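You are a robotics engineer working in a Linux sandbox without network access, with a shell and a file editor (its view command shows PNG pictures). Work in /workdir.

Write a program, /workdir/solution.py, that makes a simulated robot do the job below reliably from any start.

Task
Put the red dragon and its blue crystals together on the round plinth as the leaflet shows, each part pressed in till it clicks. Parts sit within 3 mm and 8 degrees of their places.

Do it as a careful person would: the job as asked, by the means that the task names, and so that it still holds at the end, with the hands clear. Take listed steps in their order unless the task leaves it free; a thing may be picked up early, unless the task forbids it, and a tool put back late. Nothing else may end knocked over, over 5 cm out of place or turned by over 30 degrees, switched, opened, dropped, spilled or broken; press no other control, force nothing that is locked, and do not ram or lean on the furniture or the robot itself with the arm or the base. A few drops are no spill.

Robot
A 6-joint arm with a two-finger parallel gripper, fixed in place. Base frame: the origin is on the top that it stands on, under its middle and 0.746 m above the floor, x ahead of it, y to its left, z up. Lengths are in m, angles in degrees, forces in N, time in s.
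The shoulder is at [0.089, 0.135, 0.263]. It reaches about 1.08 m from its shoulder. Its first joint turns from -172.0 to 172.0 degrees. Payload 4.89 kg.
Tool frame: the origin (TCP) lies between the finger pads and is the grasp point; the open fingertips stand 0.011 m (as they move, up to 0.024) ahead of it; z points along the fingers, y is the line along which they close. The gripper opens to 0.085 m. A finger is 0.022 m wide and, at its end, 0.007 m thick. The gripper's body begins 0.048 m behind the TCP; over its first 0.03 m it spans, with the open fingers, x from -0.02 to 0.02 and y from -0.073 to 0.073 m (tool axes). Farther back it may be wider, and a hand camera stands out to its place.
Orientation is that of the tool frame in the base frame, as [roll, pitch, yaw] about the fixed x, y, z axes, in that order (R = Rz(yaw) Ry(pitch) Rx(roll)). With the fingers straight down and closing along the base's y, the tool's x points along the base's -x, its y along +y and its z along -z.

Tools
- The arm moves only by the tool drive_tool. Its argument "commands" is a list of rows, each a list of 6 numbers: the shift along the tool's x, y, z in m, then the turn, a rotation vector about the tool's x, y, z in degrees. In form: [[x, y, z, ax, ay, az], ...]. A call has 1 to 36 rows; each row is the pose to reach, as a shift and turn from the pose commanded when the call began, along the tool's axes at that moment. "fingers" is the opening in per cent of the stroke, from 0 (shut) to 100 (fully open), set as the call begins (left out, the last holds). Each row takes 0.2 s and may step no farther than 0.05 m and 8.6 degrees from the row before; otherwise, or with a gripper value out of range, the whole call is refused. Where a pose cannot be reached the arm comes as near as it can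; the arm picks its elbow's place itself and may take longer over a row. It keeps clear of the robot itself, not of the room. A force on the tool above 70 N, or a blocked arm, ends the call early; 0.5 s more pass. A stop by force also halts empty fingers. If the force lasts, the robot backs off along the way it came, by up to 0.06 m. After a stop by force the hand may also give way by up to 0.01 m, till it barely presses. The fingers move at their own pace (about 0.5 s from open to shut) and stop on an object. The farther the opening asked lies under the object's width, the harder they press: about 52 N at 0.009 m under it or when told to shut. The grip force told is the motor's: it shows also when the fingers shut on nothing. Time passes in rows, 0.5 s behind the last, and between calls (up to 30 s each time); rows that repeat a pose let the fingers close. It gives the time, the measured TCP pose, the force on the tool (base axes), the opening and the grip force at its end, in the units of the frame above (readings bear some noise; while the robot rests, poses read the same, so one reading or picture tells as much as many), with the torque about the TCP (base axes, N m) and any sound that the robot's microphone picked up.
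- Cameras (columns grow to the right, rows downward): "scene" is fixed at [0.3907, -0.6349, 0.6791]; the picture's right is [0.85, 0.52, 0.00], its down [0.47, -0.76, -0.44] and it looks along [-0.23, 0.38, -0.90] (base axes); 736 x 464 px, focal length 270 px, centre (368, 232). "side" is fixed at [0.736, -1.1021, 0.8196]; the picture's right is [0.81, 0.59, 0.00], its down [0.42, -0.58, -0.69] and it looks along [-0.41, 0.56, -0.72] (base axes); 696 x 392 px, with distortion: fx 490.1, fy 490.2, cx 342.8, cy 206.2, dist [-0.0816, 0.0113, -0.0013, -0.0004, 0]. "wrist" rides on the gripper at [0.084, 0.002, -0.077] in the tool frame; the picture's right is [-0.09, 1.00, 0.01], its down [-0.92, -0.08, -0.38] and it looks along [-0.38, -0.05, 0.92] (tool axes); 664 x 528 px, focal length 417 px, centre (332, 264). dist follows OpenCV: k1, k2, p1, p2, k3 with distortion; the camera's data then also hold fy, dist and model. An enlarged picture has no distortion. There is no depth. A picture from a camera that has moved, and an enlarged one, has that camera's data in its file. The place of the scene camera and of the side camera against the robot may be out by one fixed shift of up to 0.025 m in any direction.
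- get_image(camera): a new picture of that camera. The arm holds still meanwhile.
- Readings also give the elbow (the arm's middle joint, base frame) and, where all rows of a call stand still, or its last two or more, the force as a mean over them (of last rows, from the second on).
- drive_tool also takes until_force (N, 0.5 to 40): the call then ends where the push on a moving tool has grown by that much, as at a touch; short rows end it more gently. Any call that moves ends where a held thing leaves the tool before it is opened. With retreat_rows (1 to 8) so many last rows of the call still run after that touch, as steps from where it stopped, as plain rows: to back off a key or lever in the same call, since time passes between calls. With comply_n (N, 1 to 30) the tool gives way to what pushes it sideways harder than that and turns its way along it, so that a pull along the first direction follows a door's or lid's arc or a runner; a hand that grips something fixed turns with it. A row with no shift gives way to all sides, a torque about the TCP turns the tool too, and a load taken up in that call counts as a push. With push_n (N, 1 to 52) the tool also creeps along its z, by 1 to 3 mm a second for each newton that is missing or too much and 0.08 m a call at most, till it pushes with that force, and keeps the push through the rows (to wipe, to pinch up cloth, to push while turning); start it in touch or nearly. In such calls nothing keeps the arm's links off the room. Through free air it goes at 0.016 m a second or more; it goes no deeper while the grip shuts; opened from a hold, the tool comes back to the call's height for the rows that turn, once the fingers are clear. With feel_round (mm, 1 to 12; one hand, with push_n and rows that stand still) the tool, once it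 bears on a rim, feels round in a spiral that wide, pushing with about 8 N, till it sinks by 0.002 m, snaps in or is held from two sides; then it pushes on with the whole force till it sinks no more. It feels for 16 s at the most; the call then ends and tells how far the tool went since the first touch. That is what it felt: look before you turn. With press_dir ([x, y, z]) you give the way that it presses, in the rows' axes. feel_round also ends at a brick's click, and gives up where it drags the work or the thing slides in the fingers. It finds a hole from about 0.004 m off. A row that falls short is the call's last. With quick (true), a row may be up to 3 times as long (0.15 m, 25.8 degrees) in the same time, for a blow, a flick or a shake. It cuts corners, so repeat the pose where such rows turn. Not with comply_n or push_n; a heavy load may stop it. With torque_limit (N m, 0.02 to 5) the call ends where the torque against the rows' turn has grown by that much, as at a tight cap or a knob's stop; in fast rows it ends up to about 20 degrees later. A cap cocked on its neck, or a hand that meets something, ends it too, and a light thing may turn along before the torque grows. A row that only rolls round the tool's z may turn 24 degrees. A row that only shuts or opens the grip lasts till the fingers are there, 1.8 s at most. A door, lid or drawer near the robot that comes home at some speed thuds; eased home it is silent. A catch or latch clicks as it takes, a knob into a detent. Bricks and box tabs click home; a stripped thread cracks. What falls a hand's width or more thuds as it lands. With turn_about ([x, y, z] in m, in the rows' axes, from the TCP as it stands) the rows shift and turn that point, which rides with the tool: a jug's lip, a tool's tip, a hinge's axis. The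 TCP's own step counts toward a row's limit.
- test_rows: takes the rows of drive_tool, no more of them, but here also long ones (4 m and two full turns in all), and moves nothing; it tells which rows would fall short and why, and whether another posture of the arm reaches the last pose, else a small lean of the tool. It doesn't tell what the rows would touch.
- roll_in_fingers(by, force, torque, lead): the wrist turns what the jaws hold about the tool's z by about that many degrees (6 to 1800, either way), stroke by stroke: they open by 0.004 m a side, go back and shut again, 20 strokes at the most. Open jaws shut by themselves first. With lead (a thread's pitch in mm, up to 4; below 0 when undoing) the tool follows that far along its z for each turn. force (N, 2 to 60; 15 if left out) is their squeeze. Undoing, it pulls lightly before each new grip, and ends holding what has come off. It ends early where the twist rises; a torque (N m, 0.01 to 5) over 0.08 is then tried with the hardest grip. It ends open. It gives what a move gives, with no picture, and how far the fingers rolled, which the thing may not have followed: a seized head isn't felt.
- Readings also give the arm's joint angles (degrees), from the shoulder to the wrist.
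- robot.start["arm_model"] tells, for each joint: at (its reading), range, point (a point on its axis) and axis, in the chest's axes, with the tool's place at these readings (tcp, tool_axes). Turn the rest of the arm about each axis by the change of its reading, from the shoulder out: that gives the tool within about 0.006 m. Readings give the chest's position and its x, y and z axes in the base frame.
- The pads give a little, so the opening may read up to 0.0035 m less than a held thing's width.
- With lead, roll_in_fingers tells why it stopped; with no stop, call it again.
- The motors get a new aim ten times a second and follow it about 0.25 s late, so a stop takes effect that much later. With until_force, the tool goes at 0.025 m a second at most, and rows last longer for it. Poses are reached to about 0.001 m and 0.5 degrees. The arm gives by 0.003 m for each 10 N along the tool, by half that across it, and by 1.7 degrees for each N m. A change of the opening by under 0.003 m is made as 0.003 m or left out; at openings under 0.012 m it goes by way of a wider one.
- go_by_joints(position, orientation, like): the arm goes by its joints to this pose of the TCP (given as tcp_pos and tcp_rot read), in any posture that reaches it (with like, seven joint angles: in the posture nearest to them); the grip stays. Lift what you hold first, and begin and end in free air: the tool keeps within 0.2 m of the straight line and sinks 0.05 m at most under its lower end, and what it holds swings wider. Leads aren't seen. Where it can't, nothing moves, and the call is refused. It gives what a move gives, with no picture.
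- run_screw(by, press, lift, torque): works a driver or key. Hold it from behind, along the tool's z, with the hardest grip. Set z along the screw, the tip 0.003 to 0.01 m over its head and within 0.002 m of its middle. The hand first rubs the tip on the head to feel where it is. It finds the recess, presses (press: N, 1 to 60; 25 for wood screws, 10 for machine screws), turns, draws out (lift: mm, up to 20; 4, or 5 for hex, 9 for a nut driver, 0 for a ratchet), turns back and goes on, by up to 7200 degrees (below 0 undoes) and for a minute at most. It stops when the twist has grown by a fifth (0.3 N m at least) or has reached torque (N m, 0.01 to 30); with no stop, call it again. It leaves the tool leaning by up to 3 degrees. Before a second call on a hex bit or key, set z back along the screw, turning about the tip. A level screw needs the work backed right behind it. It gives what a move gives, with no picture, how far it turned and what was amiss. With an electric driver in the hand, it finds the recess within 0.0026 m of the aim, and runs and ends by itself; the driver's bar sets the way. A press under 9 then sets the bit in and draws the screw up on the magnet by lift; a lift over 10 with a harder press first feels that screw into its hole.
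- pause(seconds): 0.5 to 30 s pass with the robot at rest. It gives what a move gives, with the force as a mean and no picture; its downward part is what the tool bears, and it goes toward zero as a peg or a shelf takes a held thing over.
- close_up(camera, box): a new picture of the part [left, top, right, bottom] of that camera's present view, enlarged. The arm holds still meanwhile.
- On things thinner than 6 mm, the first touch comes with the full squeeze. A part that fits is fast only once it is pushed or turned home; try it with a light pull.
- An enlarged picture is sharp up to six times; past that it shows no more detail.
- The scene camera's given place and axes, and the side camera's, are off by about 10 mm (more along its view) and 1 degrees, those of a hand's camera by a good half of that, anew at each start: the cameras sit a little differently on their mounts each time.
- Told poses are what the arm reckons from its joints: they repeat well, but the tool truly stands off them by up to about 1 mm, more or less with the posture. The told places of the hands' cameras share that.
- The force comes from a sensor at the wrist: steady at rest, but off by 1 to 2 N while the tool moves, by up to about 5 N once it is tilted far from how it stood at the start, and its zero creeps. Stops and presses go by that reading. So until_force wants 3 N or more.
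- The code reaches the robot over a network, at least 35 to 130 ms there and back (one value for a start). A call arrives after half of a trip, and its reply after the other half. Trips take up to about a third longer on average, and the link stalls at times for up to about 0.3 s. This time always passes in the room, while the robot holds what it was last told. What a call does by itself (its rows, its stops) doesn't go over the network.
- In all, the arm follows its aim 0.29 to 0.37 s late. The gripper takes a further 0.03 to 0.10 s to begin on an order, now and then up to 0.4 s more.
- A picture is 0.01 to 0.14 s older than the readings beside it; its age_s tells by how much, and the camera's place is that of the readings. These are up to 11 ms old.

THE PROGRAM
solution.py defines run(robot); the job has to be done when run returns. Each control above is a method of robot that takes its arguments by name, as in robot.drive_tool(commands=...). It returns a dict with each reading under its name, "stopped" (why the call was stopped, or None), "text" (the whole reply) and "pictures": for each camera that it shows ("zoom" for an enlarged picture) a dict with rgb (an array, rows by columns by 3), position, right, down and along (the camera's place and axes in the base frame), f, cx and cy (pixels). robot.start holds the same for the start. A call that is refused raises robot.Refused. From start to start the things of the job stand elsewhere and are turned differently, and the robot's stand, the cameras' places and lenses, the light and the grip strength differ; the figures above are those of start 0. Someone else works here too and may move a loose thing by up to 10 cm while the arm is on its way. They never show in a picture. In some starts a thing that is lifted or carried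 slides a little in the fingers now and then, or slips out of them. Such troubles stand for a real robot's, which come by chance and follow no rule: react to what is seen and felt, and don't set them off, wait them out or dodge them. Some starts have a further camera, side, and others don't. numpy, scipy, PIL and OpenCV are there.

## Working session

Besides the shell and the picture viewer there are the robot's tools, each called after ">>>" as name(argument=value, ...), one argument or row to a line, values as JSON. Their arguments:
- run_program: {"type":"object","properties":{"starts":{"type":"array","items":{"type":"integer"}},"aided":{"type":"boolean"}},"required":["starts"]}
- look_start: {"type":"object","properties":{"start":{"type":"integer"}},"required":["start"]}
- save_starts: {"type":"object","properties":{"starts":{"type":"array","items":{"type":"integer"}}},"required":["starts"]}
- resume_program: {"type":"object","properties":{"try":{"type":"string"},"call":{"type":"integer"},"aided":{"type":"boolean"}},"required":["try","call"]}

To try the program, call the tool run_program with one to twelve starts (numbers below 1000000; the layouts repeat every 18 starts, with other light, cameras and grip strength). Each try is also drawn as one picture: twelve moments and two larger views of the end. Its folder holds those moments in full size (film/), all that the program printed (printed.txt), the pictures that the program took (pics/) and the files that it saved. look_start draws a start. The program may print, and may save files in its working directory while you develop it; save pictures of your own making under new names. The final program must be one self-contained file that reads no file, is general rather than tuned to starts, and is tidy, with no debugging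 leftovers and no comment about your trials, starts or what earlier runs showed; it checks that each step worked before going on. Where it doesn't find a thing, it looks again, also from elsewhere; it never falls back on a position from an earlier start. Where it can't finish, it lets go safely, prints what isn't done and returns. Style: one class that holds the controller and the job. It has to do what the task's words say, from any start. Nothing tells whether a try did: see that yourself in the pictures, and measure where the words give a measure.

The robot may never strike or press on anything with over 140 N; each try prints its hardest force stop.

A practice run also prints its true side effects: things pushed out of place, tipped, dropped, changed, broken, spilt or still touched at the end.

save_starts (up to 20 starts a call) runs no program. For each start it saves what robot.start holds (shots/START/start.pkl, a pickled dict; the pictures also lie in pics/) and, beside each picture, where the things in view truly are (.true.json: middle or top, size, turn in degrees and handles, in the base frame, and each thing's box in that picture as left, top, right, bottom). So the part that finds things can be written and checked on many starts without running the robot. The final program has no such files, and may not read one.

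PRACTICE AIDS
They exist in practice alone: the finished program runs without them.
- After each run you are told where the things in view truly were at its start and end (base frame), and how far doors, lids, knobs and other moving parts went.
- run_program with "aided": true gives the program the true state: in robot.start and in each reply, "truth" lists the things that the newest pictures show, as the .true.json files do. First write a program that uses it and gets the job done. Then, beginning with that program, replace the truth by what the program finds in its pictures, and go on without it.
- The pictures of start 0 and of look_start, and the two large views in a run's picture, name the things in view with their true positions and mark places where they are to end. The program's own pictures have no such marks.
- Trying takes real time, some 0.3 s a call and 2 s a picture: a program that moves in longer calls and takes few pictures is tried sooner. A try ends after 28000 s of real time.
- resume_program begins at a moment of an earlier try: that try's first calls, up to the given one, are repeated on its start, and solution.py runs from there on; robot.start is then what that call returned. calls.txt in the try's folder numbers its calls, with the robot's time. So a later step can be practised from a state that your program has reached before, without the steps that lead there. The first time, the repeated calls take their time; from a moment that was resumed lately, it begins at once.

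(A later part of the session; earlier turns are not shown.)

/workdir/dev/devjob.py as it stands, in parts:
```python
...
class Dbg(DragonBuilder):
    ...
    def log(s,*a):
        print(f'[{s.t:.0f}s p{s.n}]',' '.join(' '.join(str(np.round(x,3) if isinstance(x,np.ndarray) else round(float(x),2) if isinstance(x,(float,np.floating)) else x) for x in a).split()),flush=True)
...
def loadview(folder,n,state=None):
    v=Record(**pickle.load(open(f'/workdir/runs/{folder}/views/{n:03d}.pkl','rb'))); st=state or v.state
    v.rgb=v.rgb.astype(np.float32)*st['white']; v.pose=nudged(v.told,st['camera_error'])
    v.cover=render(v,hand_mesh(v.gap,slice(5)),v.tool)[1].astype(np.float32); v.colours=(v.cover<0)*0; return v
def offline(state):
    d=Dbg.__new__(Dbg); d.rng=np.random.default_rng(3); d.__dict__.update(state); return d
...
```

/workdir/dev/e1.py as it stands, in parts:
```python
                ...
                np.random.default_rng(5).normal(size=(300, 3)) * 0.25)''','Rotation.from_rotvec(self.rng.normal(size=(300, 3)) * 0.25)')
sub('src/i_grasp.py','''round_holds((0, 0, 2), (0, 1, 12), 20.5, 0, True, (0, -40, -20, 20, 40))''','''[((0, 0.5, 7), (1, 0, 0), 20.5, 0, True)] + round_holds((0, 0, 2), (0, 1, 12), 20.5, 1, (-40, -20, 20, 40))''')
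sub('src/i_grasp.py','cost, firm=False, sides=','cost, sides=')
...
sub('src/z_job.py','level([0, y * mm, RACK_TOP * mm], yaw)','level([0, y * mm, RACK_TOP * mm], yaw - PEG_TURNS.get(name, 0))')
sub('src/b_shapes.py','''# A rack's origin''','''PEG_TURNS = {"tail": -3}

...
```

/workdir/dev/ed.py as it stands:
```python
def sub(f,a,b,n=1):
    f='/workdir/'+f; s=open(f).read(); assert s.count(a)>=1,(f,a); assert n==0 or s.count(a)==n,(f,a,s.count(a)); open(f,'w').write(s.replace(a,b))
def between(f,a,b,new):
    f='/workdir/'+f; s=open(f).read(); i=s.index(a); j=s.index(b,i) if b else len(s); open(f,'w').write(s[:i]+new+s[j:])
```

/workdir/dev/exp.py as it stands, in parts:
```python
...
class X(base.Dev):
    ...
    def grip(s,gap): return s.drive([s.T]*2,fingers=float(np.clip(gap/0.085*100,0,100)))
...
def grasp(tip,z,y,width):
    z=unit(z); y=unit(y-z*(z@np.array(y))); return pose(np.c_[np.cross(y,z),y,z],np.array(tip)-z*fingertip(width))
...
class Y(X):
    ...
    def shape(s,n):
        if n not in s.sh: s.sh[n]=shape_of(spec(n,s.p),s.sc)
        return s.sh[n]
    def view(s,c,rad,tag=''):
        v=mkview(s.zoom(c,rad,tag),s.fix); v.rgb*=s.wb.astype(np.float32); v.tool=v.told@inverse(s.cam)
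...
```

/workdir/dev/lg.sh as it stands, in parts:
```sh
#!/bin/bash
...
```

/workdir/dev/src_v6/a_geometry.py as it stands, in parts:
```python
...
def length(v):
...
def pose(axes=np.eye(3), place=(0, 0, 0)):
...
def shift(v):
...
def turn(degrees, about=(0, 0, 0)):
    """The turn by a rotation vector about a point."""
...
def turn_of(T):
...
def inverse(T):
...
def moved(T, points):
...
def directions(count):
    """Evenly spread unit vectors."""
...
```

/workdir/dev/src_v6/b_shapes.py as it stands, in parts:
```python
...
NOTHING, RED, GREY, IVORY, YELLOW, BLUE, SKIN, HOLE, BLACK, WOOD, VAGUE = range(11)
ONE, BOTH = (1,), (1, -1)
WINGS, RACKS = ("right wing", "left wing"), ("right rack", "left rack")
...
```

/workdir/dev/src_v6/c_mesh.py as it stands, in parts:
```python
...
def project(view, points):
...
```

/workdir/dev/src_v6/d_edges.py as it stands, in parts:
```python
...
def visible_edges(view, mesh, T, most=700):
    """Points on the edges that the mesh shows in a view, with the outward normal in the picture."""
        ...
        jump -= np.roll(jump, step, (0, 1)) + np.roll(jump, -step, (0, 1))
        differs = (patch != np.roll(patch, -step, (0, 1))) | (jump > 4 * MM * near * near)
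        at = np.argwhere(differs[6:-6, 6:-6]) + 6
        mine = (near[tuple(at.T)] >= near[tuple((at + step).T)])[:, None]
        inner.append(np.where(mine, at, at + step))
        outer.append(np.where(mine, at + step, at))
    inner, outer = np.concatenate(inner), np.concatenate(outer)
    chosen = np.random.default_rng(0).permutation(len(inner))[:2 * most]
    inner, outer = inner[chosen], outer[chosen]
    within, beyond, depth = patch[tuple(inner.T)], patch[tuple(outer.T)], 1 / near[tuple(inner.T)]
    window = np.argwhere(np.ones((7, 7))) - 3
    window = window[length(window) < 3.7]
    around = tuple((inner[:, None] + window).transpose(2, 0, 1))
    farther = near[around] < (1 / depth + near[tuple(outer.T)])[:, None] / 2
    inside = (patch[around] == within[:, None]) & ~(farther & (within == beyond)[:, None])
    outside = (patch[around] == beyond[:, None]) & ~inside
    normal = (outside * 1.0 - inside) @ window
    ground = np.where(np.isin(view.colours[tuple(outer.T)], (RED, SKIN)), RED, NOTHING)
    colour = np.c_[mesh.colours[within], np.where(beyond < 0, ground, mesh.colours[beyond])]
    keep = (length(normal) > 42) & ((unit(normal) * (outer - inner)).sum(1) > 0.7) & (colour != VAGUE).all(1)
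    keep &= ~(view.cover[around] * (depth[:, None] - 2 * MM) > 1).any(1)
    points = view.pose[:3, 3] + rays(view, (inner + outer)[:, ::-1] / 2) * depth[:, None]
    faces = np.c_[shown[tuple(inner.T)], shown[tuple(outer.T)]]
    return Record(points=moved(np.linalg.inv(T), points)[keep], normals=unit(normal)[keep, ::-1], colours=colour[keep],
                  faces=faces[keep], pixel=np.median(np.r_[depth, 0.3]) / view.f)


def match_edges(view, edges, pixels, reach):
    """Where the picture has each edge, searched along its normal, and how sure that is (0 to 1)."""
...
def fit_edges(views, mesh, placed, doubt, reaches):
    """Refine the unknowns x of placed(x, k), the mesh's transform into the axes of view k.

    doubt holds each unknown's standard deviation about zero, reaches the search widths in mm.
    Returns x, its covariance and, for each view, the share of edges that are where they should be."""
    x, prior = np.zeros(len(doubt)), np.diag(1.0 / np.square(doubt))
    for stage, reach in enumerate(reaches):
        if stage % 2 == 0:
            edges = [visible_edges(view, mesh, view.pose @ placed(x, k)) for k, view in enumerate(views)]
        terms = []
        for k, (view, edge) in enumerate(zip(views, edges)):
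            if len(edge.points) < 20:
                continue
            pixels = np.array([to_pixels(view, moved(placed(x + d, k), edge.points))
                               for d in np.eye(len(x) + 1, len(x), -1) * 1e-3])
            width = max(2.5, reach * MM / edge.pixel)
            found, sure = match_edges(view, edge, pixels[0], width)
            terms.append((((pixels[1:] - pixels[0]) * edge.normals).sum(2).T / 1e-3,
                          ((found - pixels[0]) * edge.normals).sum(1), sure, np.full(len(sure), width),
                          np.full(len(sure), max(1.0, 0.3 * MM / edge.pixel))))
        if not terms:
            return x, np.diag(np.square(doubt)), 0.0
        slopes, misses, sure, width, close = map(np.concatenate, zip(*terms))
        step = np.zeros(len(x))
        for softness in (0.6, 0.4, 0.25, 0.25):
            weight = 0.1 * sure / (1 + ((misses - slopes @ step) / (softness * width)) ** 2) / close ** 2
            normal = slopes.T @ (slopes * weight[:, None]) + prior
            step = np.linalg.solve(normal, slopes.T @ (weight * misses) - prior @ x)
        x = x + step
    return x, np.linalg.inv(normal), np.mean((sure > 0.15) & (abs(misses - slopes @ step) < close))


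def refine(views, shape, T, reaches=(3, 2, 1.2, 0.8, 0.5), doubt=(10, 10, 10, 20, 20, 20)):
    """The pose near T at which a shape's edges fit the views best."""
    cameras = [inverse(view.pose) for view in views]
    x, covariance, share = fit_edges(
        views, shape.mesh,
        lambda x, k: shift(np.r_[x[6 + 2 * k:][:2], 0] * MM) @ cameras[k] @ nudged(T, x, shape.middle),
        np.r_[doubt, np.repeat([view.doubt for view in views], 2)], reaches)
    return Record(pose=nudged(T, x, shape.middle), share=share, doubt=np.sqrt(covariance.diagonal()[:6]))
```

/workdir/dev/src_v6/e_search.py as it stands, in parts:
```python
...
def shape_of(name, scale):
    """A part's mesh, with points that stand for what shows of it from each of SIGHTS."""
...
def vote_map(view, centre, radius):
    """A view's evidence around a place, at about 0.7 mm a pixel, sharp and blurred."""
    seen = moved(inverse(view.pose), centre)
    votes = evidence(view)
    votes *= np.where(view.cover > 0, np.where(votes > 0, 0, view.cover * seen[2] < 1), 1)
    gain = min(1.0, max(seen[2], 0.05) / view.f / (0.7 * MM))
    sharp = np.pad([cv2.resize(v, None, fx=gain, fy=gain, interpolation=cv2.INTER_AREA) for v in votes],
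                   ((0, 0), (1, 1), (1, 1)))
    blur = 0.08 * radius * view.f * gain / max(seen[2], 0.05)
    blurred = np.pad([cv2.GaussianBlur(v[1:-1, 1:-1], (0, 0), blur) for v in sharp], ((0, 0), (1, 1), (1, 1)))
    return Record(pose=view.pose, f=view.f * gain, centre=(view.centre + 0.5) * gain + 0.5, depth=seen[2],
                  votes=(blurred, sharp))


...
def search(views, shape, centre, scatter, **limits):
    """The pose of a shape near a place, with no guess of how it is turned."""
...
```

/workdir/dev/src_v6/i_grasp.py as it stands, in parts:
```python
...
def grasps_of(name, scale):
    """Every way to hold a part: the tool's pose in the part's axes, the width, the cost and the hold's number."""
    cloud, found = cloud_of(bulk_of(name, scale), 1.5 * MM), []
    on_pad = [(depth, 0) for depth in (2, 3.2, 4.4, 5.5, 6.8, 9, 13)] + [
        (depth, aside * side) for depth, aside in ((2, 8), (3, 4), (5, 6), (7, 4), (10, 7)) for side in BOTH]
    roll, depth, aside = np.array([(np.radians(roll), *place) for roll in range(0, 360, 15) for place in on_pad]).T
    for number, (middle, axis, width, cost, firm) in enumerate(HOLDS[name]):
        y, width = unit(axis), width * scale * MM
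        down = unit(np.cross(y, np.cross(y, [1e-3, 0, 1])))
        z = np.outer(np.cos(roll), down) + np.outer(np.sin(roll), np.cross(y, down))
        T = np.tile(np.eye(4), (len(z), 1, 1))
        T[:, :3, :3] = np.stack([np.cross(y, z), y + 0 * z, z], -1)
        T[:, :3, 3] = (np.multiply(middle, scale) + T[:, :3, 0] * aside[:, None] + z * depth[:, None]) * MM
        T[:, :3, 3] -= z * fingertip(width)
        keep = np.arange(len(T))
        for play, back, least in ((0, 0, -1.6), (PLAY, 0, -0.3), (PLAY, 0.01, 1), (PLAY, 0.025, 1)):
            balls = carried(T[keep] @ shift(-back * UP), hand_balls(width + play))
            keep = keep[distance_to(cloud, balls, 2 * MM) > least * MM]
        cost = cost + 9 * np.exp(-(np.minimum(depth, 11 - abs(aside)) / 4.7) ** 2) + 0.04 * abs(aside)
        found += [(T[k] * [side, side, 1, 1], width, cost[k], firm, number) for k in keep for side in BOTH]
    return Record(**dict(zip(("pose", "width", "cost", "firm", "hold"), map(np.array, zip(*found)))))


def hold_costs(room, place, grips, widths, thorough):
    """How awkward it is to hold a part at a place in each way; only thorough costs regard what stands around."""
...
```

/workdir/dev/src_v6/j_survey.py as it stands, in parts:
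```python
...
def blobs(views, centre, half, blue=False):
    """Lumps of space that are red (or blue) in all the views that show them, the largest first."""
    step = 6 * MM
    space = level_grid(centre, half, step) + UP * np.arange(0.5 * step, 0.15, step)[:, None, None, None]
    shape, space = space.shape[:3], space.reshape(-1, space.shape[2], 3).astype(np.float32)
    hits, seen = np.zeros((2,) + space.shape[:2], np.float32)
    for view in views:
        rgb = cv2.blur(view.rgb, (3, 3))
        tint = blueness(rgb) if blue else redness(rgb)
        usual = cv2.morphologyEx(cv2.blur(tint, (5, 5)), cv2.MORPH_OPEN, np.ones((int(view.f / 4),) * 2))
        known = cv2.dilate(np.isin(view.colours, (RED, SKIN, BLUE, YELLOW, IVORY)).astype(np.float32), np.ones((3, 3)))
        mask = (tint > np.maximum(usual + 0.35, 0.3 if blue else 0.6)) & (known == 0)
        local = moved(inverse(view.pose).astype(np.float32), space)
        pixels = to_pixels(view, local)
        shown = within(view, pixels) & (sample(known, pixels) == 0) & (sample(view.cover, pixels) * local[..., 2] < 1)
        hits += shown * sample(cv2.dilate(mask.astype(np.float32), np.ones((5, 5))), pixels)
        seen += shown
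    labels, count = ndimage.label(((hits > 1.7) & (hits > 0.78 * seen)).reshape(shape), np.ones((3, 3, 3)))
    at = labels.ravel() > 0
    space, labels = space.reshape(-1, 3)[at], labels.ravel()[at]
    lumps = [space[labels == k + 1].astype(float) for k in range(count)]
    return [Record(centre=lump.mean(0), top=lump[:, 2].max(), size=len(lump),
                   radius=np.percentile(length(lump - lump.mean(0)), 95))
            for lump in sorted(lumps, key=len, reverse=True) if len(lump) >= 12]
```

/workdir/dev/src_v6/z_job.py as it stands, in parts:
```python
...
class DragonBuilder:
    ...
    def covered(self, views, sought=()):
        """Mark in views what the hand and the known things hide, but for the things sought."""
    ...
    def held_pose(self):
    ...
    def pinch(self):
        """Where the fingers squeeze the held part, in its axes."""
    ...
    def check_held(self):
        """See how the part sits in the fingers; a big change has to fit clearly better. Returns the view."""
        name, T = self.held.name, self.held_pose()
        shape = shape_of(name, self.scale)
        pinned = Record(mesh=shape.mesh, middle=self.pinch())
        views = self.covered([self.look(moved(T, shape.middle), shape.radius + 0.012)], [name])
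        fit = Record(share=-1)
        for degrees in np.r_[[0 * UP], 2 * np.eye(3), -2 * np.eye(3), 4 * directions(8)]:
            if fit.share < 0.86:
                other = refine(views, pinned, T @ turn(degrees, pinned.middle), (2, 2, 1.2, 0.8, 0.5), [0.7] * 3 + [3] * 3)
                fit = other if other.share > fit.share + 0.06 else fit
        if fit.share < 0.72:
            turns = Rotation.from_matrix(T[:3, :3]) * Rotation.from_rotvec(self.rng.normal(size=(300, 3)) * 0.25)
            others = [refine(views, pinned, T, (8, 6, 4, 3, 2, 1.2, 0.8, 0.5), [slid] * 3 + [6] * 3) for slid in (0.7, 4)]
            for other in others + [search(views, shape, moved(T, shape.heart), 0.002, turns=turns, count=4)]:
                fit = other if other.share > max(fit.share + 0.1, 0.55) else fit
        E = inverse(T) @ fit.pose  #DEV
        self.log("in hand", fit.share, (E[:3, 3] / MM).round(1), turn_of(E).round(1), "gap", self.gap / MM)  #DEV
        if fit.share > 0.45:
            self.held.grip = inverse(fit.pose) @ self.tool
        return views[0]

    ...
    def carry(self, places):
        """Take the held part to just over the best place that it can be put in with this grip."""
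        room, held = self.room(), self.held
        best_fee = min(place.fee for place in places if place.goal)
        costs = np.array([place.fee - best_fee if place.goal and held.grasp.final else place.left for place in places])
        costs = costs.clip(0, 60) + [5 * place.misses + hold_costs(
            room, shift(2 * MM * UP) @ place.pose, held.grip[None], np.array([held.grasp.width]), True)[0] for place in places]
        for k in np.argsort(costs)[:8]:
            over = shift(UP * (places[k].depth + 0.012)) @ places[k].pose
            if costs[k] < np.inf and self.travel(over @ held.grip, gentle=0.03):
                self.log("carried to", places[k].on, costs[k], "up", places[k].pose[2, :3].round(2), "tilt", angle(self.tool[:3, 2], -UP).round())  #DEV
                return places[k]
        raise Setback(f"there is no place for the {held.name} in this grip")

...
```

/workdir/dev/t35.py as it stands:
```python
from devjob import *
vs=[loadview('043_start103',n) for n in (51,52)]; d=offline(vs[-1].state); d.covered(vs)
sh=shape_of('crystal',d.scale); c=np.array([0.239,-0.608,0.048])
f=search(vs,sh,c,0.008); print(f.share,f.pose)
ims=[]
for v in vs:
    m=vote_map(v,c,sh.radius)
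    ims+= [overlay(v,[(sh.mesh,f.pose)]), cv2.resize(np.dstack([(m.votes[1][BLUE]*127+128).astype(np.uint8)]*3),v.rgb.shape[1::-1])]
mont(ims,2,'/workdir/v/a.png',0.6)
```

View /workdir/v/a.png

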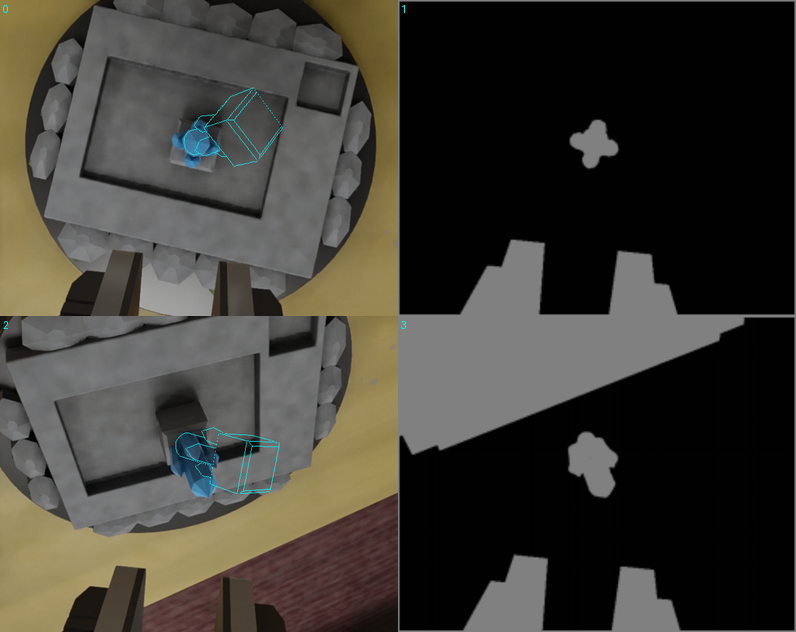

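```bash
cd /workdir/dev && cat > e2.py <<'EOF'
from ed import *
sub('src/e_search.py','''    votes *= np.where(view.cover > 0, np.where(votes > 0, 0, view.cover * seen[2] < 1), 1)
''','''    votes *= (view.cover * seen[2] < 1) & ((votes < 0) | ~np.isin(view.colours, PAINTS + (WOOD,)))
''')
sub('src/j_survey.py','np.isin(view.colours, (RED, SKIN, BLUE, YELLOW, IVORY))','np.isin(view.colours, PAINTS)')
sub('src/b_shapes.py','ONE, BOTH = ','PAINTS = (RED, SKIN, BLUE, YELLOW, IVORY)\nONE, BOTH = ')
sub('src/d_edges.py','''    inner, outer = inner[chosen], outer[chosen]
''','''    inner, outer, spacing = inner[chosen], outer[chosen], max(len(inner) / (2 * most), 1)
''')
sub('src/d_edges.py','''faces=faces[keep], pixel=np.median(np.r_[depth, 0.3]) / view.f)''','''faces=faces[keep], pixel=np.median(np.r_[depth, 0.3]) / view.f, spacing=spacing)''')
EOF
python3 e2.py; python3 t35.py | head -1; grep -n "\.faces\|fit_edges(\|\.doubt\b" ../src/*.py | grep -v mesh.faces
cat > t36.py <<'EOF'
from devjob import *
import re
# cases of check_held where the first stage stayed under 0.72
def support(views,shape,T):
    v=views[0]; e=visible_edges(v,shape.mesh,T)
    if len(e.points)<5: return 0,0
    px=project(v,moved(T,e.points)); w=max(2.5,0.5*MM/e.pixel); f,s=match_edges(v,e,px,w)
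    ok=(s>0.15)&(abs(((f-px)*e.normals).sum(1))<max(1,0.3*MM/e.pixel))
    return int(ok.sum()*e.spacing),int((~ok).sum()*e.spacing)
jobs=[]
for f in sorted(glob.glob('/workdir/runs/*/log.txt')):
    run=f.split('/')[-2]
    if int(run[:3])<37: continue
    for l in open(f):
        if 'in hand' in l:
            x=[float(v) for v in re.findall(r'-?\d+\.?\d*',l.split('in hand')[1])]
            if x[0]<0.62 or length(np.array(x[4:7]))>11: jobs.append((run,int(re.search(r' p(\d+)\]',l)[1])))
for run,n in jobs[int(sys.argv[1])::2]:
    v=loadview(run,n); d=offline(v.state); d.t=0
    name,T=d.held.name,d.held_pose(); shape=shape_of(name,d.scale); pinned=Record(mesh=shape.mesh,middle=d.pinch())
    views=d.covered([v],[name]); fit=Record(share=-1)
    for degrees in np.r_[[0 * UP], 2 * np.eye(3), -2 * np.eye(3), 4 * directions(8)]:
        if fit.share < 0.86:
            other = refine(views, pinned, T @ turn(degrees, pinned.middle), (2, 2, 1.2, 0.8, 0.5), [0.7] * 3 + [3] * 3)
            fit = other if other.share > fit.share + 0.06 else fit
    if fit.share>=0.72: continue
    turns = Rotation.from_matrix(T[:3, :3]) * Rotation.from_rotvec(np.random.default_rng(5).normal(size=(300, 3)) * 0.25)
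    others = [refine(views, pinned, T, (8, 6, 4, 3, 2, 1.2, 0.8, 0.5), [slid] * 3 + [6] * 3) for slid in (0.7, 4)]+[search(views, shape, moved(T, shape.heart), 0.002, turns=turns, count=4)]
    def s(f):
        E=inverse(d.tool)@f.pose@inverse(T)@d.tool
        return '%.2f %s %s'%(f.share,support(views,shape,f.pose),turn_of(E).round().astype(int))
    print(run,n,name,s(fit),'|',' | '.join(s(o) for o in others if o.share>max(fit.share+0.1,0.55)),flush=True)
EOF
(python3 t36.py 0 > /tmp/a.txt & python3 t36.py 1 > /tmp/b.txt; wait); sort /tmp/a.txt /tmp/b.txt
```

```text
0.8740839440373085 [[ 0.9687  0.2481 -0.0002  0.2398]
../src/d_edges.py:77:def fit_edges(views, mesh, placed, doubt, reaches):
../src/d_edges.py:112:    x, covariance, share = fit_edges(
../src/d_edges.py:115:        np.r_[doubt, np.repeat([view.doubt for view in views], 2)], reaches)
../src/j_survey.py:33:    x, _, share = fit_edges(views, mesh, placed, np.r_[doubt, np.repeat([view.doubt for view in views], 2)], reaches)
../src/z_job.py:228:            view.doubt = doubt
037_start55 62 tail 0.55 (156, 145) [ 3 -2 -2] | 0.92 (443, 37) [  2  -2 -14]
037_start57 78 tail 0.54 (423, 565) [-8 -8  1] | 0.65 (408, 553) [-14 -11   1] | 0.84 (755, 156) [-18  -9   1] | 0.88 (778, 112) [-20  -9   2]
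037_start58 120 head 0.72 (744, 302) [7 5 0] | 0.92 (1011, 68) [ 5 11 -1] | 0.93 (980, 64) [ 5 11 -1]
037_start68 117 tail 0.41 (172, 247) [0 0 0] | 0.59 (172, 122) [  4 -13 -29]
037_start68 118 tail 0.57 (156, 138) [0 1 0] | 
037_start68 120 tail 0.67 (171, 93) [0 0 0] | 
037_start68 121 tail 0.49 (133, 151) [0 1 0] | 
037_start68 71 tail 0.30 (251, 553) [-2 -1  6] | 0.83 (273, 539) [-21  10   7] | 0.97 (695, 28) [-20  10   8] | 0.97 (692, 28) [-20  10   8]
037_start68 83 tail 0.28 (235, 614) [-3  1  1] | 0.94 (182, 610) [-9  8  3] | 0.94 (747, 40) [-9  8  3]
041_start77 54 tail 0.14 (106, 720) [ 0 -3  1] | 0.78 (667, 185) [-4 -4 23]
041_start77 94 right wing 0.53 (305, 309) [-2 -2 -2] | 0.68 (263, 216) [-9 -2 -6] | 0.74 (376, 128) [-9 -3 -6] | 0.76 (376, 139) [-9 -3 -6]
041_start78 73 right wing 0.59 (296, 236) [-1 -1  0] | 
041_start79 109 head 0.31 (178, 364) [ 2  3 -9] | 0.64 (297, 224) [  4   4 -14] | 0.90 (462, 53) [  7   4 -15] | 0.93 (460, 49) [  7   4 -15]
041_start84 76 tail 0.35 (365, 626) [ 3  2 11] | 0.92 (744, 221) [ 2 -4 11] | 0.92 (885, 75) [ 2 -4 11] | 0.92 (885, 82) [ 2 -4 11]
041_start84 84 tail 0.16 (108, 667) [ 0  1 -3] | 0.79 (750, 219) [-4 10  8]
041_start85 102 tail 0.14 (111, 773) [-1 -1 -1] | 
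041_start85 124 tail 0.51 (257, 410) [ 0 -2  4] | 
041_start85 170 right wing 0.58 (347, 234) [ 0 -1  0] | 
041_start85 171 right wing 0.59 (315, 225) [ 0 -2  0] | 
041_start85 219 head 0.42 (629, 948) [ 4  4 -2] | 0.92 (1376, 210) [7 6 6] | 0.92 (1480, 118) [7 6 6] | 0.92 (1448, 108) [7 6 6]
041_start88 77 right wing 0.56 (132, 126) [-2  0  2] | 
043_start103 149 right wing 0.61 (292, 190) [ 1 -1  0] | 
043_start104 88 right wing 0.57 (253, 196) [0 0 0] | 
043_start104 89 right wing 0.56 (261, 188) [0 0 1] | 
043_start75 149 right wing 0.60 (328, 228) [-1  0  0] | 
043_start75 93 tail 0.45 (257, 294) [2 1 6] | 0.56 (303, 282) [ 2 -4  7]
043_start75 94 tail 0.52 (294, 272) [3 0 2] | 0.82 (481, 100) [-2  4 -6]
043_start75 95 tail 0.41 (216, 328) [2 2 3] | 0.60 (307, 233) [ 1 18  1] | 0.58 (283, 204) [ 0 15  1]
043_start75 99 tail 0.60 (361, 227) [ 0 -2  1] | 
043_start80 72 head 0.41 (115, 191) [ 1 -1 -2] | 0.59 (144, 98) [ 1 -3  2]
043_start90 46 body 0.60 (1891, 1381) [0 1 0] | 
043_start91 118 head 0.70 (823, 398) [ 6  3 -2] | 0.92 (1183, 91) [ 5 10 -3] | 0.93 (1195, 95) [ 5 10 -3]
043_start91 73 right wing 0.58 (194, 145) [-1 -2 -1] | 
043_start91 74 right wing 0.56 (203, 139) [0 0 1] | 
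043_start91 75 right wing 0.61 (206, 161) [0 2 1] | 
043_start91 76 right wing 0.54 (183, 148) [ 1 -1 -1] | 
043_start91 77 right wing 0.49 (172, 208) [-1  2 -2] | 
043_start91 78 right wing 0.57 (213, 173) [ 1 -2 -1] | 
043_start91 79 right wing 0.59 (217, 159) [0 1 0] | 
043_start91 81 right wing 0.55 (208, 202) [-1  1  3] | 
043_start91 82 right wing 0.60 (209, 161) [0 0 0] | 
043_start92 77 right wing 0.54 (310, 262) [0 0 0] | 
043_start92 78 right wing 0.52 (310, 276) [0 0 0] | 
```

```bash
cd /workdir/dev && cat > e3.py <<'EOF'
from ed import *
sub('src/d_edges.py','''    faces = np.c_[shown[tuple(inner.T)], shown[tuple(outer.T)]]
''','')
sub('src/d_edges.py','faces=faces[keep], pixel','pixel')
sub('src/d_edges.py','Returns x, its covariance and, for each view, the share of edges that are where they should be.','Returns x, and the share and the length in pixels of the edges that are where they should be.')
sub('src/d_edges.py','''((found - pixels[0]) * edge.normals).sum(1), sure, np.full(len(sure), width),
                          np.full(len(sure), max(1.0, 0.3 * MM / edge.pixel))))''','''((found - pixels[0]) * edge.normals).sum(1), sure,
                          *np.outer([width, max(1.0, 0.3 * MM / edge.pixel), edge.spacing], np.ones(len(sure)))))''')
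sub('src/d_edges.py','return x, np.diag(np.square(doubt)), 0.0','return x, 0.0, 0.0')
sub('src/d_edges.py','sure, width, close = map','sure, width, close, spacing = map')
sub('src/d_edges.py','''    return x, np.linalg.inv(normal), np.mean((sure > 0.15) & (abs(misses - slopes @ step) < close))''','''    matched = (sure > 0.15) & (abs(misses - slopes @ step) < close)
    return x, matched.mean(), matched @ spacing''')
sub('src/d_edges.py','x, covariance, share = fit_edges(','x, share, support = fit_edges(')
sub('src/d_edges.py','share=share, doubt=np.sqrt(covariance.diagonal()[:6]))','share=share, support=support)')
sub('src/j_survey.py','x, _, share = fit_edges','x, share, _ = fit_edges')
between('src/z_job.py','        if fit.share < 0.72:\n            turns','        E = inverse(T) @ fit.pose  #DEV\n        self.log("in hand"','''        for slid in (0.7, 4, 2):
            if fit.share < 0.72:
                turns = Rotation.from_matrix(T[:3, :3]) * Rotation.from_rotvec(self.rng.normal(size=(300, 3)) * 0.25)
                for other in (refine(views, pinned, T, (8, 6, 4, 3, 2, 1.2, 0.8, 0.5), [slid] * 3 + [6] * 3),
                              search(views, shape, moved(T, shape.heart), 0.002, turns=turns, count=4)):
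                    if other.share > max(fit.share + 0.1, 0.55) and other.support > 1.2 * fit.support:
                        fit = other
''')
# the camera should face the bulk of the part
sub('src/i_grasp.py','''        found += [(T[k] * [side, side, 1, 1], width, cost[k], firm, number) for k in keep for side in BOTH]
''','''        # The camera, on the tool's x side, sees little of a part that hangs away from it.
        shown = ((shape_of(name, scale).heart - T[:, :3, 3]) * T[:, :3, 0]).sum(1) / MM
        found += [(T[k] * [side, side, 1, 1], width, cost[k] + firm * np.clip(-0.1 * side * shown[k], 0, 2), firm, number)
                  for k in keep for side in BOTH]
''')
sub('src/z_job.py','''        costs = costs.clip(0, 60) + [5 * place.misses + hold_costs(
            room, shift(2 * MM * UP) @ place.pose, held.grip[None], np.array([held.grasp.width]), True)[0] for place in places]
''','''        misses = sum(place.misses for place in places)
        costs = costs.clip(0, 60) + [3 * (place.misses + misses * (place.depth > 0)) + hold_costs(
            room, shift(2 * MM * UP) @ place.pose, held.grip[None], np.array([held.grasp.width]), True)[0] for place in places]
''')
EOF
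python3 e3.py; python3 t34.py head 41 | cut -c1-110; cat > t37.py <<'EOF'
from devjob import *
for run,n in (('043_start91',73),('043_start75',93),('043_start75',94),('041_start85',102),('037_start68',117),('043_start80',72)):
  for seed in range(3):
    v=loadview(run,n); d=offline(v.state); d.t=0; d.rng=np.random.default_rng(seed); d.look=lambda *a:v
    t=time.time(); d.check_held(); print('   ',run,n,round(time.time()-t,1))
EOF
python3 t37.py | paste - -
```

```text
head cam [  1.  82. 108.] 041_start89 p125 0.90/t0 0.89/t0 s0
head cam [  1. -84. 103.] 043_start104 p140 0.84/t1 0.81/t4 0.80/t0 0.74/t0 s17
head cam [  2. -86. 106.] 043_start103 p194 0.81/t0 0.73/t0 s23
head cam [  2. -87. 107.] 043_start80 p140 0.83/t0 0.77/t3 s13
head cam [  3.  75. 106.] 043_start94 p133 0.88/t0 0.86/t0 s12
head cam [  3.  77. 107.] 041_start87 p118 0.87/t1 0.84/t0 s0
head cam [  4. -86. 105.] 041_start84 p142 0.88/t0 0.88/t0 s0
head cam [  4. -87. 106.] 041_start72 p173 0.85/t0 0.82/t0 s5
head cam [  4. -87. 107.] 041_start85 p234 0.87/t0 0.74/t4 0.82/t1 0.82/t0 s0
head cam [  5. -80. 105.] 041_start79 p116 0.80/t1 0.84/t0 s7
head cam [  5. -87. 106.] 041_start81 p109 0.84/t1 0.75/t0 s2
head cam [  7. -84. 109.] 041_start78 p110 0.86/t0 0.81/t0 s11
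head cam [  7. -85. 103.] 041_start88 p115 0.82/t0 0.79/t0 s0
head cam [  7. -88. 108.] 043_start91 p125 0.86/t0 0.81/t0 s1
head cam [  8. -80. 106.] 043_start75 p187 0.85/t1 0.82/t0 s4
head cam [ -0. -86. 106.] 043_start101 p157 0.84/t0 0.77/t0 s5
head cam [ -3.  84. 102.] 043_start100 p131 0.86/t2 0.86/t0 s0
head cam [ -3. -56. 123.] 043_start97 p116 0.80/t0 0.76/t1 s32
head cam [ -3. -83. 106.] 043_start90 p110 0.82/t1 0.83/t0 s0
head cam [ -4. -81. 107.] 043_start95 p111 0.81/t2 0.82/t0 s18
head cam [ -5.  77. 106.] 043_start92 p115 0.89/t0 0.89/t0 s4
head cam [ -5.  81. 102.] 041_start77 p137 0.87/t0 0.85/t0 s0
head cam [ 93.  47. 116.] 043_start80 p72 0.59/t3 0.91/t5 0.87/t0 0.89/t0 s0
[0s p73] in hand 0.58 [-0.5 -0. -0.4] [-1.1 1.7 0.5] gap 12.4	    043_start91 73 1.6
[0s p73] in hand 0.58 [-0.5 -0. -0.4] [-1.1 1.7 0.5] gap 12.4	    043_start91 73 1.2
[0s p73] in hand 0.58 [-0.5 -0. -0.4] [-1.1 1.7 0.5] gap 12.4	    043_start91 73 1.2
[0s p93] in hand 0.78 [-0. 0.8 -7. ] [-0.4 0.3 0. ] gap 18.1	    043_start75 93 1.2
[0s p93] in hand 0.78 [-0.1 0.9 -7.1] [-0.3 0.4 0. ] gap 18.1	    043_start75 93 1.0
[0s p93] in hand 0.56 [ 0.5 -3.4 0.3] [ 3.7 -1.8 -6.7] gap 18.1	    043_start75 93 1.3
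[0s p94] in hand 0.83 [-1.1 3.5 -7. ] [-4.4 1.6 6.2] gap 18.1	    043_start75 94 0.7
[0s p94] in hand 0.82 [-1.1 3.6 -7.1] [-4.3 1.5 6.2] gap 18.1	    043_start75 94 0.7
[0s p94] in hand 0.52 [0.8 0.2 0.2] [ 0.1 -2.8 -1.3] gap 18.1	    043_start75 94 1.3
[0s p102] in hand 0.7 [-18.3 -4.4 -3. ] [-8.9 -2.3 -7.8] gap 7.7	    041_start85 102 1.6
[0s p102] in hand 0.71 [-18.3 -4.4 -3. ] [-8.9 -2.3 -7.8] gap 7.7	    041_start85 102 1.4
[0s p102] in hand 0.68 [-17.6 -4.2 -2.5] [-9.1 -3.5 -8. ] gap 7.7	    041_start85 102 1.4
[0s p117] in hand 0.61 [ 8.9 0.5 -6.6] [ 8.6 9.4 14.8] gap 8.8	    037_start68 117 1.4
[0s p117] in hand 0.85 [ 9.6 1.3 -6.1] [ 8.4 6.3 12.3] gap 8.8	    037_start68 117 0.5
[0s p117] in hand 0.41 [ 0.2 -0.4 0.3] [-0.2 -0.2 0. ] gap 8.8	    037_start68 117 1.2
[0s p72] in hand 0.59 [ 2.9 -2.6 -0. ] [-3. -0.3 2.3] gap 6.4	    043_start80 72 1.5
[0s p72] in hand 0.59 [ 2.9 -2.6 -0. ] [-3. -0.3 2.3] gap 6.4	    043_start80 72 1.3
[0s p72] in hand 0.59 [ 2.9 -2.6 -0. ] [-3. -0.3 2.3] gap 6.4	    043_start80 72 1.3
```

```bash
cd /workdir && for s in 75 80 90 91 92 94 95 97 100 101 103 104; do echo "$s $(dev/lg.sh 043_start$s | tail -12 | grep -E 'aim|press' | tr '\n' ' ')"; done; grep "p116\]" runs/043_start97/log.txt | cut -c1-100
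```

```text
75 [1868s p188] aim 0.68 [-0.5 0.5 -0.1] 0.06     press n18 strokes 4 h 7.5->0.1 xy [0.3 0.1] maxlat 4.5 maxz 15.3 
80 [1098s p141] aim 0.72 [-0.1 -0.5 -0.1] -0.17     press n31 strokes 13 h 9.0->-1.5 xy [-0.2 -0.6] maxlat 3.6 maxz 31.2 
90 [834s p111] aim 0.56 [-0.1 -0. -0. ] 0.15     press n10 strokes 0 h 7.8->-0.1 xy [ 0.  -0.1] maxlat 2.3 maxz 11.8 
91 [1225s p126] aim 0.65 [-0. 0. 0.1] -0.31     press n19 strokes 1 h 9.3->-0.1 xy [0.2 0. ] maxlat 2.6 maxz 13.5 
92 [915s p116] aim 0.67 [-0.4 -0.5 0.1] -0.45     press n19 strokes 4 h 9.0->-0.4 xy [ 0.2 -0.7] maxlat 4.8 maxz 17.1 
94 [1037s p134] aim 0.62 [ 0.4 0.8 -0. ] -0.03     press n29 strokes 12 h 8.9->-0.5 xy [ 0.1 -1.3] maxlat 4.2 maxz 22.7 
95 [852s p112] aim 0.72 [-0. -0.1 -0.3] 0.09     press n33 strokes 18 h 8.8->0.2 xy [-0.2 -0.5] maxlat 6.7 maxz 18.9 
97 [826s p117] aim 0.64 [-0.1 0. 0. ] -0.21     press n46 strokes 32 h 9.0->-0.2 xy [0.4 0.5] maxlat 6.4 maxz 23.0 
100 [992s p132] aim 0.63 [-0.3 0.6 0.2] -0.03     press n12 strokes 0 h 7.8->-0.7 xy [ 0.  -0.7] maxlat 3.7 maxz 15.3 
101 [1174s p158] aim 0.63 [ 0.3 -0.2 -0.1] 0.17     press n24 strokes 5 h 9.1->0.1 xy [-1.   0.3] maxlat 3.6 maxz 19.6 
103 [1415s p195] aim 0.6 [ 0.2 0. -0.1] -0.12     press n39 strokes 23 h 10.4->-0.2 xy [-0.  -0.8] maxlat 6.8 maxz 24.7 
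104 [1076s p141] aim 0.65 [ 0.2 -0. -0.3] 0.08 [1086s p143] aim 0.66 [ 0. -0.1 -0.3] 0.11     press n31 strokes 17 h 8.6->0.2 xy [-0.4 -0.2] maxlat 6.3 maxz 20.9 
[817s p116] in hand 0.8 [ 0.3 0.1 -0.1] [-0.5 -0.3 -0.2] gap 22.4
[825s p116] carried to plinth 0.1 up [ 0. -0. 1.] tilt 15.0
```

```bash
cd /workdir && paste <(grep "p117\] press" runs/043_start97/log.txt | cut -d']' -f2- | cut -c7-50 | awk '{printf "%-46s\n",$0}') <(grep "p195\] press" runs/043_start103/log.txt | cut -d']' -f2- | cut -c7-50| awk '{printf "%-46s\n",$0}') <(grep "p112\] press" runs/043_start95/log.txt | cut -d']' -f2- | cut -c7-50| awk '{printf "%-46s\n",$0}') <(grep "p141\] press" runs/043_start80/log.txt | cut -d']' -f2- | cut -c7-50)
```

```text
 121 [0.7 0.5 9. ] [0.6 0.9 0. ]              	 121 [-0. -0.1 10.4] [ 0.4 -0.4 -0.2]         	 121 [-0.1 -0.3 8.8] [-0.4 -0.7 0.6]          	 121 [-0.3 0.1 9. ] [-0.8 1.1 0.6]
 121 [0.7 0.5 8.5] [0.2 0.7 1.7]              	 121 [ 0.1 -0.6 10.2] [ 0.5 -0.2 0.1]         	 121 [-0.1 -0.3 8.6] [-0.1 0.2 2.1]           	 121 [-0.3 0.1 8.6] [-0.4 1.1 2.2]
 121 [0.6 0.4 8.2] [-0. 0.4 2.8]              	 121 [ 0. -0.7 9.2] [ 1. -1.5 3.4]            	 121 [-0.1 -0.4 8.5] [-0.2 -0.1 2.5]          	 121 [-0.3 0.1 8.6] [-0.5 0.9 2.3]
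 121 [0.6 0.4 8.2] [0.3 0.4 2.9]              	 118 [-0.1 -0.5 9.2] [ 0.6 -1.5 3. ]          	 121 [-0.1 -0.4 8.4] [0.2 0.2 3.1]            	 121 [-0.3 0.1 8.5] [-0.4 1. 2.9]
 121 [0.5 0.4 8.1] [-0.1 0.4 3.5]             	 118 [-0.1 -0.5 9.2] [ 0.5 -1.4 3.2]          	 121 [-0.1 -0.4 8.3] [-0. 0.3 3.1]            	 121 [-0.1 -0.1 8. ] [-0.3 1.2 4.5]
 121 [0.5 0.4 8.1] [-0.3 0.1 3.6]             	 118 [-0. -0.6 8.9] [ 0.9 -1.4 4.7]           	 121 [-0. -0.6 7.9] [0.4 0.4 4.1]             	 121 [-0.1 -0.1 8. ] [-0.3 1.1 4.3]
 118 [0.6 0.9 7.7] [-1.2 -2.1 3.6]            	 115 [ 0.2 -0.6 8.9] [-2.1 -1. 2.9]           	 121 [ 0.1 -0.5 7.8] [ 0.1 -1.1 4.4]          	 121 [-0.1 -0.1 7.9] [-0.4 1.6 5.5]
 118 [0.6 0.7 7.7] [-0.7 -0.2 3.2]            	 115 [ 0.1 -0.6 8.8] [-2.5 -1.4 5.1]          	 121 [ 0.1 -0.5 7.8] [-0. -1.3 5.1]           	 121 [-0.2 -0. 7.6] [ 0.6 -0.8 6.6]
 118 [0.6 0.7 7.5] [-0.9 -0.1 5.4]            	 112 [ 0.2 -0.5 8.5] [ 0.8 -1.8 5.6]          	 118 [-0.1 -0.5 7.6] [1.1 0.2 5. ]            	 118 [-0.2 -0. 7.6] [ 0.5 -0.8 6.5]
 115 [0.5 0.5 7.4] [0.1 2.2 5. ]              	 109 [ 0.1 -0.7 8.4] [0.9 0.8 5. ]            	 118 [ 0.2 -0.6 7.6] [-1.6 0.2 5.1]           	 115 [-0.2 -0. 7.5] [ 0.5 -1.1 6.9]
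 115 [0.5 0.6 7.4] [ 1.1 -0.7 5. ]            	 109 [ 0.2 -0.7 8.4] [0.8 0.5 4.9]            	 118 [-0.2 -0.4 7.3] [0.9 0.8 6.7]            	 112 [-0.3 -0.1 7.2] [-0. 0.9 7.4]
 115 [0.6 0.8 6.9] [-1. -0.5 6.9]             	 109 [ 0.1 -0.5 8.2] [ 1.1 -1.7 7.4]          	 115 [-0.1 -0.3 7.3] [ 0.4 -1.6 4.8]          	 109 [-0.2 0.1 6.8] [-1.5 -1. 7.4]
 112 [0.7 0.7 6.8] [-0.8 -0.2 7.7]            	 106 [ 0.2 -0.7 8.1] [-1.6 1.3 4.7]           	 115 [-0.1 -0.3 7.2] [ 0.5 -1.1 7. ]          	 109 [-0.2 0. 6.8] [-1.3 -0.9 9.1]
 109 [0.8 0.9 6.7] [-2.8 -2.4 7.9]            	 106 [ 0.4 -0.6 8. ] [-1.9 -1.3 6.9]          	 112 [-0.2 -0.4 7. ] [1.7 1.2 7.4]            	 106 [-0.3 0.1 6.8] [ 0.8 -0.5 9.7]
 106 [0.5 0.8 6.6] [ 0.9 -1.4 7.5]            	 103 [ 0.3 -0.4 7.6] [-2. -4.2 7.9]           	 109 [-0.2 -0.6 6.9] [0.1 2.6 7.1]            	 103 [-0.6 0.1 6.6] [ 2.8 0.8 11.4]
 103 [0.6 0.6 6.5] [-0.2 2.2 7.9]             	 100 [ 0.1 -0.3 7.5] [ 0.4 -4.9 8.5]          	 106 [-0.1 -0.3 6.4] [ 0.5 -0.5 8.9]          	 100 [-0.5 -0. 6.5] [0.3 2.6 9.8]
 100 [0.8 0.4 6.3] [-4.3 1.1 8.8]             	 97 [-0.3 -0.4 7.7] [ 3.3 -3.4 8.3]           	 103 [-0.3 -0.3 6.4] [ 2.9 -2.1 9.7]          	 97 [-0.3 -0.2 6.3] [-2. 2.5 11.3]
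 97 [0.8 0.6 6.3] [-3.1 -2.8 8.2]             	 94 [-0.2 -0.7 7.7] [0.9 0.9 7.9]             	 100 [-0.2 -0.4 6.3] [ 2.6 1. 10.1]           	 94 [-0.3 -0.1 6.3] [-1.9 0.3 11.5]
 94 [0.6 0.7 6.4] [-1.3 -4.2 10.2]            	 91 [ 0.3 -0.8 7.7] [-1.8 2.2 7. ]            	 97 [-0.1 -0.5 5.8] [0.4 3.2 8.1]             	 91 [-0.5 0.1 6.3] [ 1.1 -2.3 10.9]
 91 [0.4 0.6 6.4] [ 1.6 -2. 9.6]              	 88 [ 0.4 -0.6 7.5] [-1.4 -1.4 9.7]           	 97 [-0.1 -0.6 5.8] [0.7 3. 8.3]              	 88 [-0.6 0.1 6.3] [ 3.3 -1.5 11.4]
 88 [0.4 0.5 6.3] [1.1 1.9 9.4]               	 85 [ 0.3 -0.4 7.1] [-1.8 -4.5 10.3]          	 97 [-0.2 -0.4 5.4] [ 1.3 0.1 10.3]           	 85 [-0.7 0.1 6.2] [ 3.4 0.9 11.9]
 85 [0.5 0.4 6.3] [-1.5 3.4 10. ]             	 82 [ 0.2 -0.3 7.1] [ 0.8 -3.4 10.7]          	 94 [-0.1 -0.5 5.3] [-0.6 1.6 11.1]           	 82 [-0.3 -0.3 4.9] [ 0.7 2.9 10.4]
 82 [0.7 0.4 6.2] [-3.9 4.2 10.7]             	 79 [ 0.1 -0.3 7. ] [ 3.7 -3.6 10.9]          	 91 [-0. -0.4 5.3] [-1.1 -2.9 10.9]           	 82 [-0.2 -0.3 4.9] [ 0.6 3.3 12.7]
 79 [0.8 0.6 6.2] [-3.7 -2.3 10.5]            	 76 [ 0.1 -0.4 7.1] [ 3.8 -0.6 7.9]           	 88 [-0.2 -0.2 5. ] [ 1.8 -4.9 13. ]          	 82 [-0.3 -0.3 4.6] [ 1. 2.4 16. ]
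 76 [0.7 0.6 6.2] [-1.3 -3.7 10.1]            	 76 [ 0.1 -0.6 7.1] [ 1.8 -0.4 10.2]          	 85 [-0.4 -0.3 4.9] [ 3.8 -2.3 13.5]          	 82 [-0.3 -0.4 4.1] [-0.5 1.8 19.1]
 73 [0.5 0.7 6.2] [ 1. -4.2 9.5]              	 73 [-0. -0.8 7.1] [1. 3. 9.2]                	 82 [-0.3 -0.4 4.7] [ 4.1 1.9 14.3]           	 82 [-0.3 -0.5 3.9] [ 1.1 2.9 20.8]
 70 [0.4 0.7 6.2] [ 2.1 -2.3 8.6]             	 70 [ 0.1 -0.8 7.1] [-1.5 3.3 8.8]            	 79 [-0.3 -0.7 4.7] [ 1.7 4. 14.4]            	 82 [-0.2 -0.6 3.6] [-0. 0.3 24.5]
 67 [0.3 0.6 6.2] [3.3 0.9 8.6]               	 67 [ 0.4 -0.6 6.1] [-4.6 1.1 8.9]            	 76 [-0.2 -0.7 4.6] [ 0.4 2.2 13.6]           	 82 [-0.2 -0.6 3.3] [ 0.3 0.4 27. ]
 64 [0.7 0.7 5.9] [ 1.2 5. 11.4]              	 67 [ 0.4 -0.6 5.8] [-2.4 0. 11.2]            	 73 [ 0.2 -0.7 4.5] [-4.1 1. 15.5]            	 82 [-0.2 -0.7 3.1] [ 0.4 0.9 29.2]
 61 [0.7 0.5 5.3] [-1.7 3.4 10.5]             	 64 [ 0.4 -0.6 5.7] [-4.5 -2. 12.3]           	 70 [ 0.1 -0.6 4.5] [-3.6 -2.6 15. ]          	 82 [-0.4 -0.5 2.5] [ 0.4 1.3 31.2]
 58 [0.7 0.4 5. ] [-4.3 3.6 12.3]             	 61 [ 0.2 -0.7 5.1] [-1.8 -5.7 13.4]          	 67 [-0.1 -0.4 4.5] [ 0.1 -6.7 15.3]          	 82 [-0.2 -0.6 -1.5] [ 0.4 0.8 24.5]
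 55 [0.8 0.7 4.9] [-3.6 -2.7 13.1]            	 58 [ 0. -0.7 5.1] [ 1.2 -4.7 15.2]           	 67 [-0.1 -0.3 3.9] [ 0.8 -3. 18.9]           	
 52 [0.7 0.7 4.9] [-1.7 -4.1 12.7]            	 55 [-0.1 -0.6 5.1] [ 4.3 -5.3 15.2]          	 67 [-0.2 -0.5 0.2] [ 0.2 -2.6 13.8]          	
 49 [0.6 0.8 4.9] [ 0.3 -4.9 11.9]            	 52 [-0.1 -0.8 5. ] [ 4.7 0.8 14.1]           		
 46 [0.6 0.9 4.8] [ 2.4 -5.9 13.5]            	 52 [-0.1 -0.9 4.7] [ 5.3 -0.2 18.2]          		
 43 [0.4 0.7 4.8] [ 4.9 -0.7 12.5]            	 52 [-0.1 -0.9 4.4] [ 3.1 -2.8 20.9]          		
 40 [0.4 0.4 4.9] [ 3.5 3. 12.8]              	 52 [ 0. -1. 4.1] [ 0.5 -1.2 22.8]            		
 37 [0.4 0.5 4.9] [ 3. 3.6 12.9]              	 52 [ 0. -1. 3.9] [ 0.5 -1.6 24.7]            		
 34 [0.7 0.4 4.6] [-2.8 5.4 16.6]             	 52 [-0. -0.8 -0.2] [-0.8 0.5 20. ]           		
 31 [0.8 0.3 4.5] [-2.2 5.8 14.3]             			
 28 [0.9 0.6 4.5] [-6.2 1. 15.7]              			
 25 [0.8 0.7 4.3] [-5. -2.9 15.3]             			
 25 [0.7 0.5 4. ] [-3.6 -1.9 18.8]            			
 25 [0.5 0.5 3.8] [-3.7 -2.1 21. ]            			
 25 [0.5 0.4 3.4] [-3.2 0.2 23. ]             			
 25 [ 0.4 0.5 -0.2] [-0.3 0.6 18.1]           			
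```

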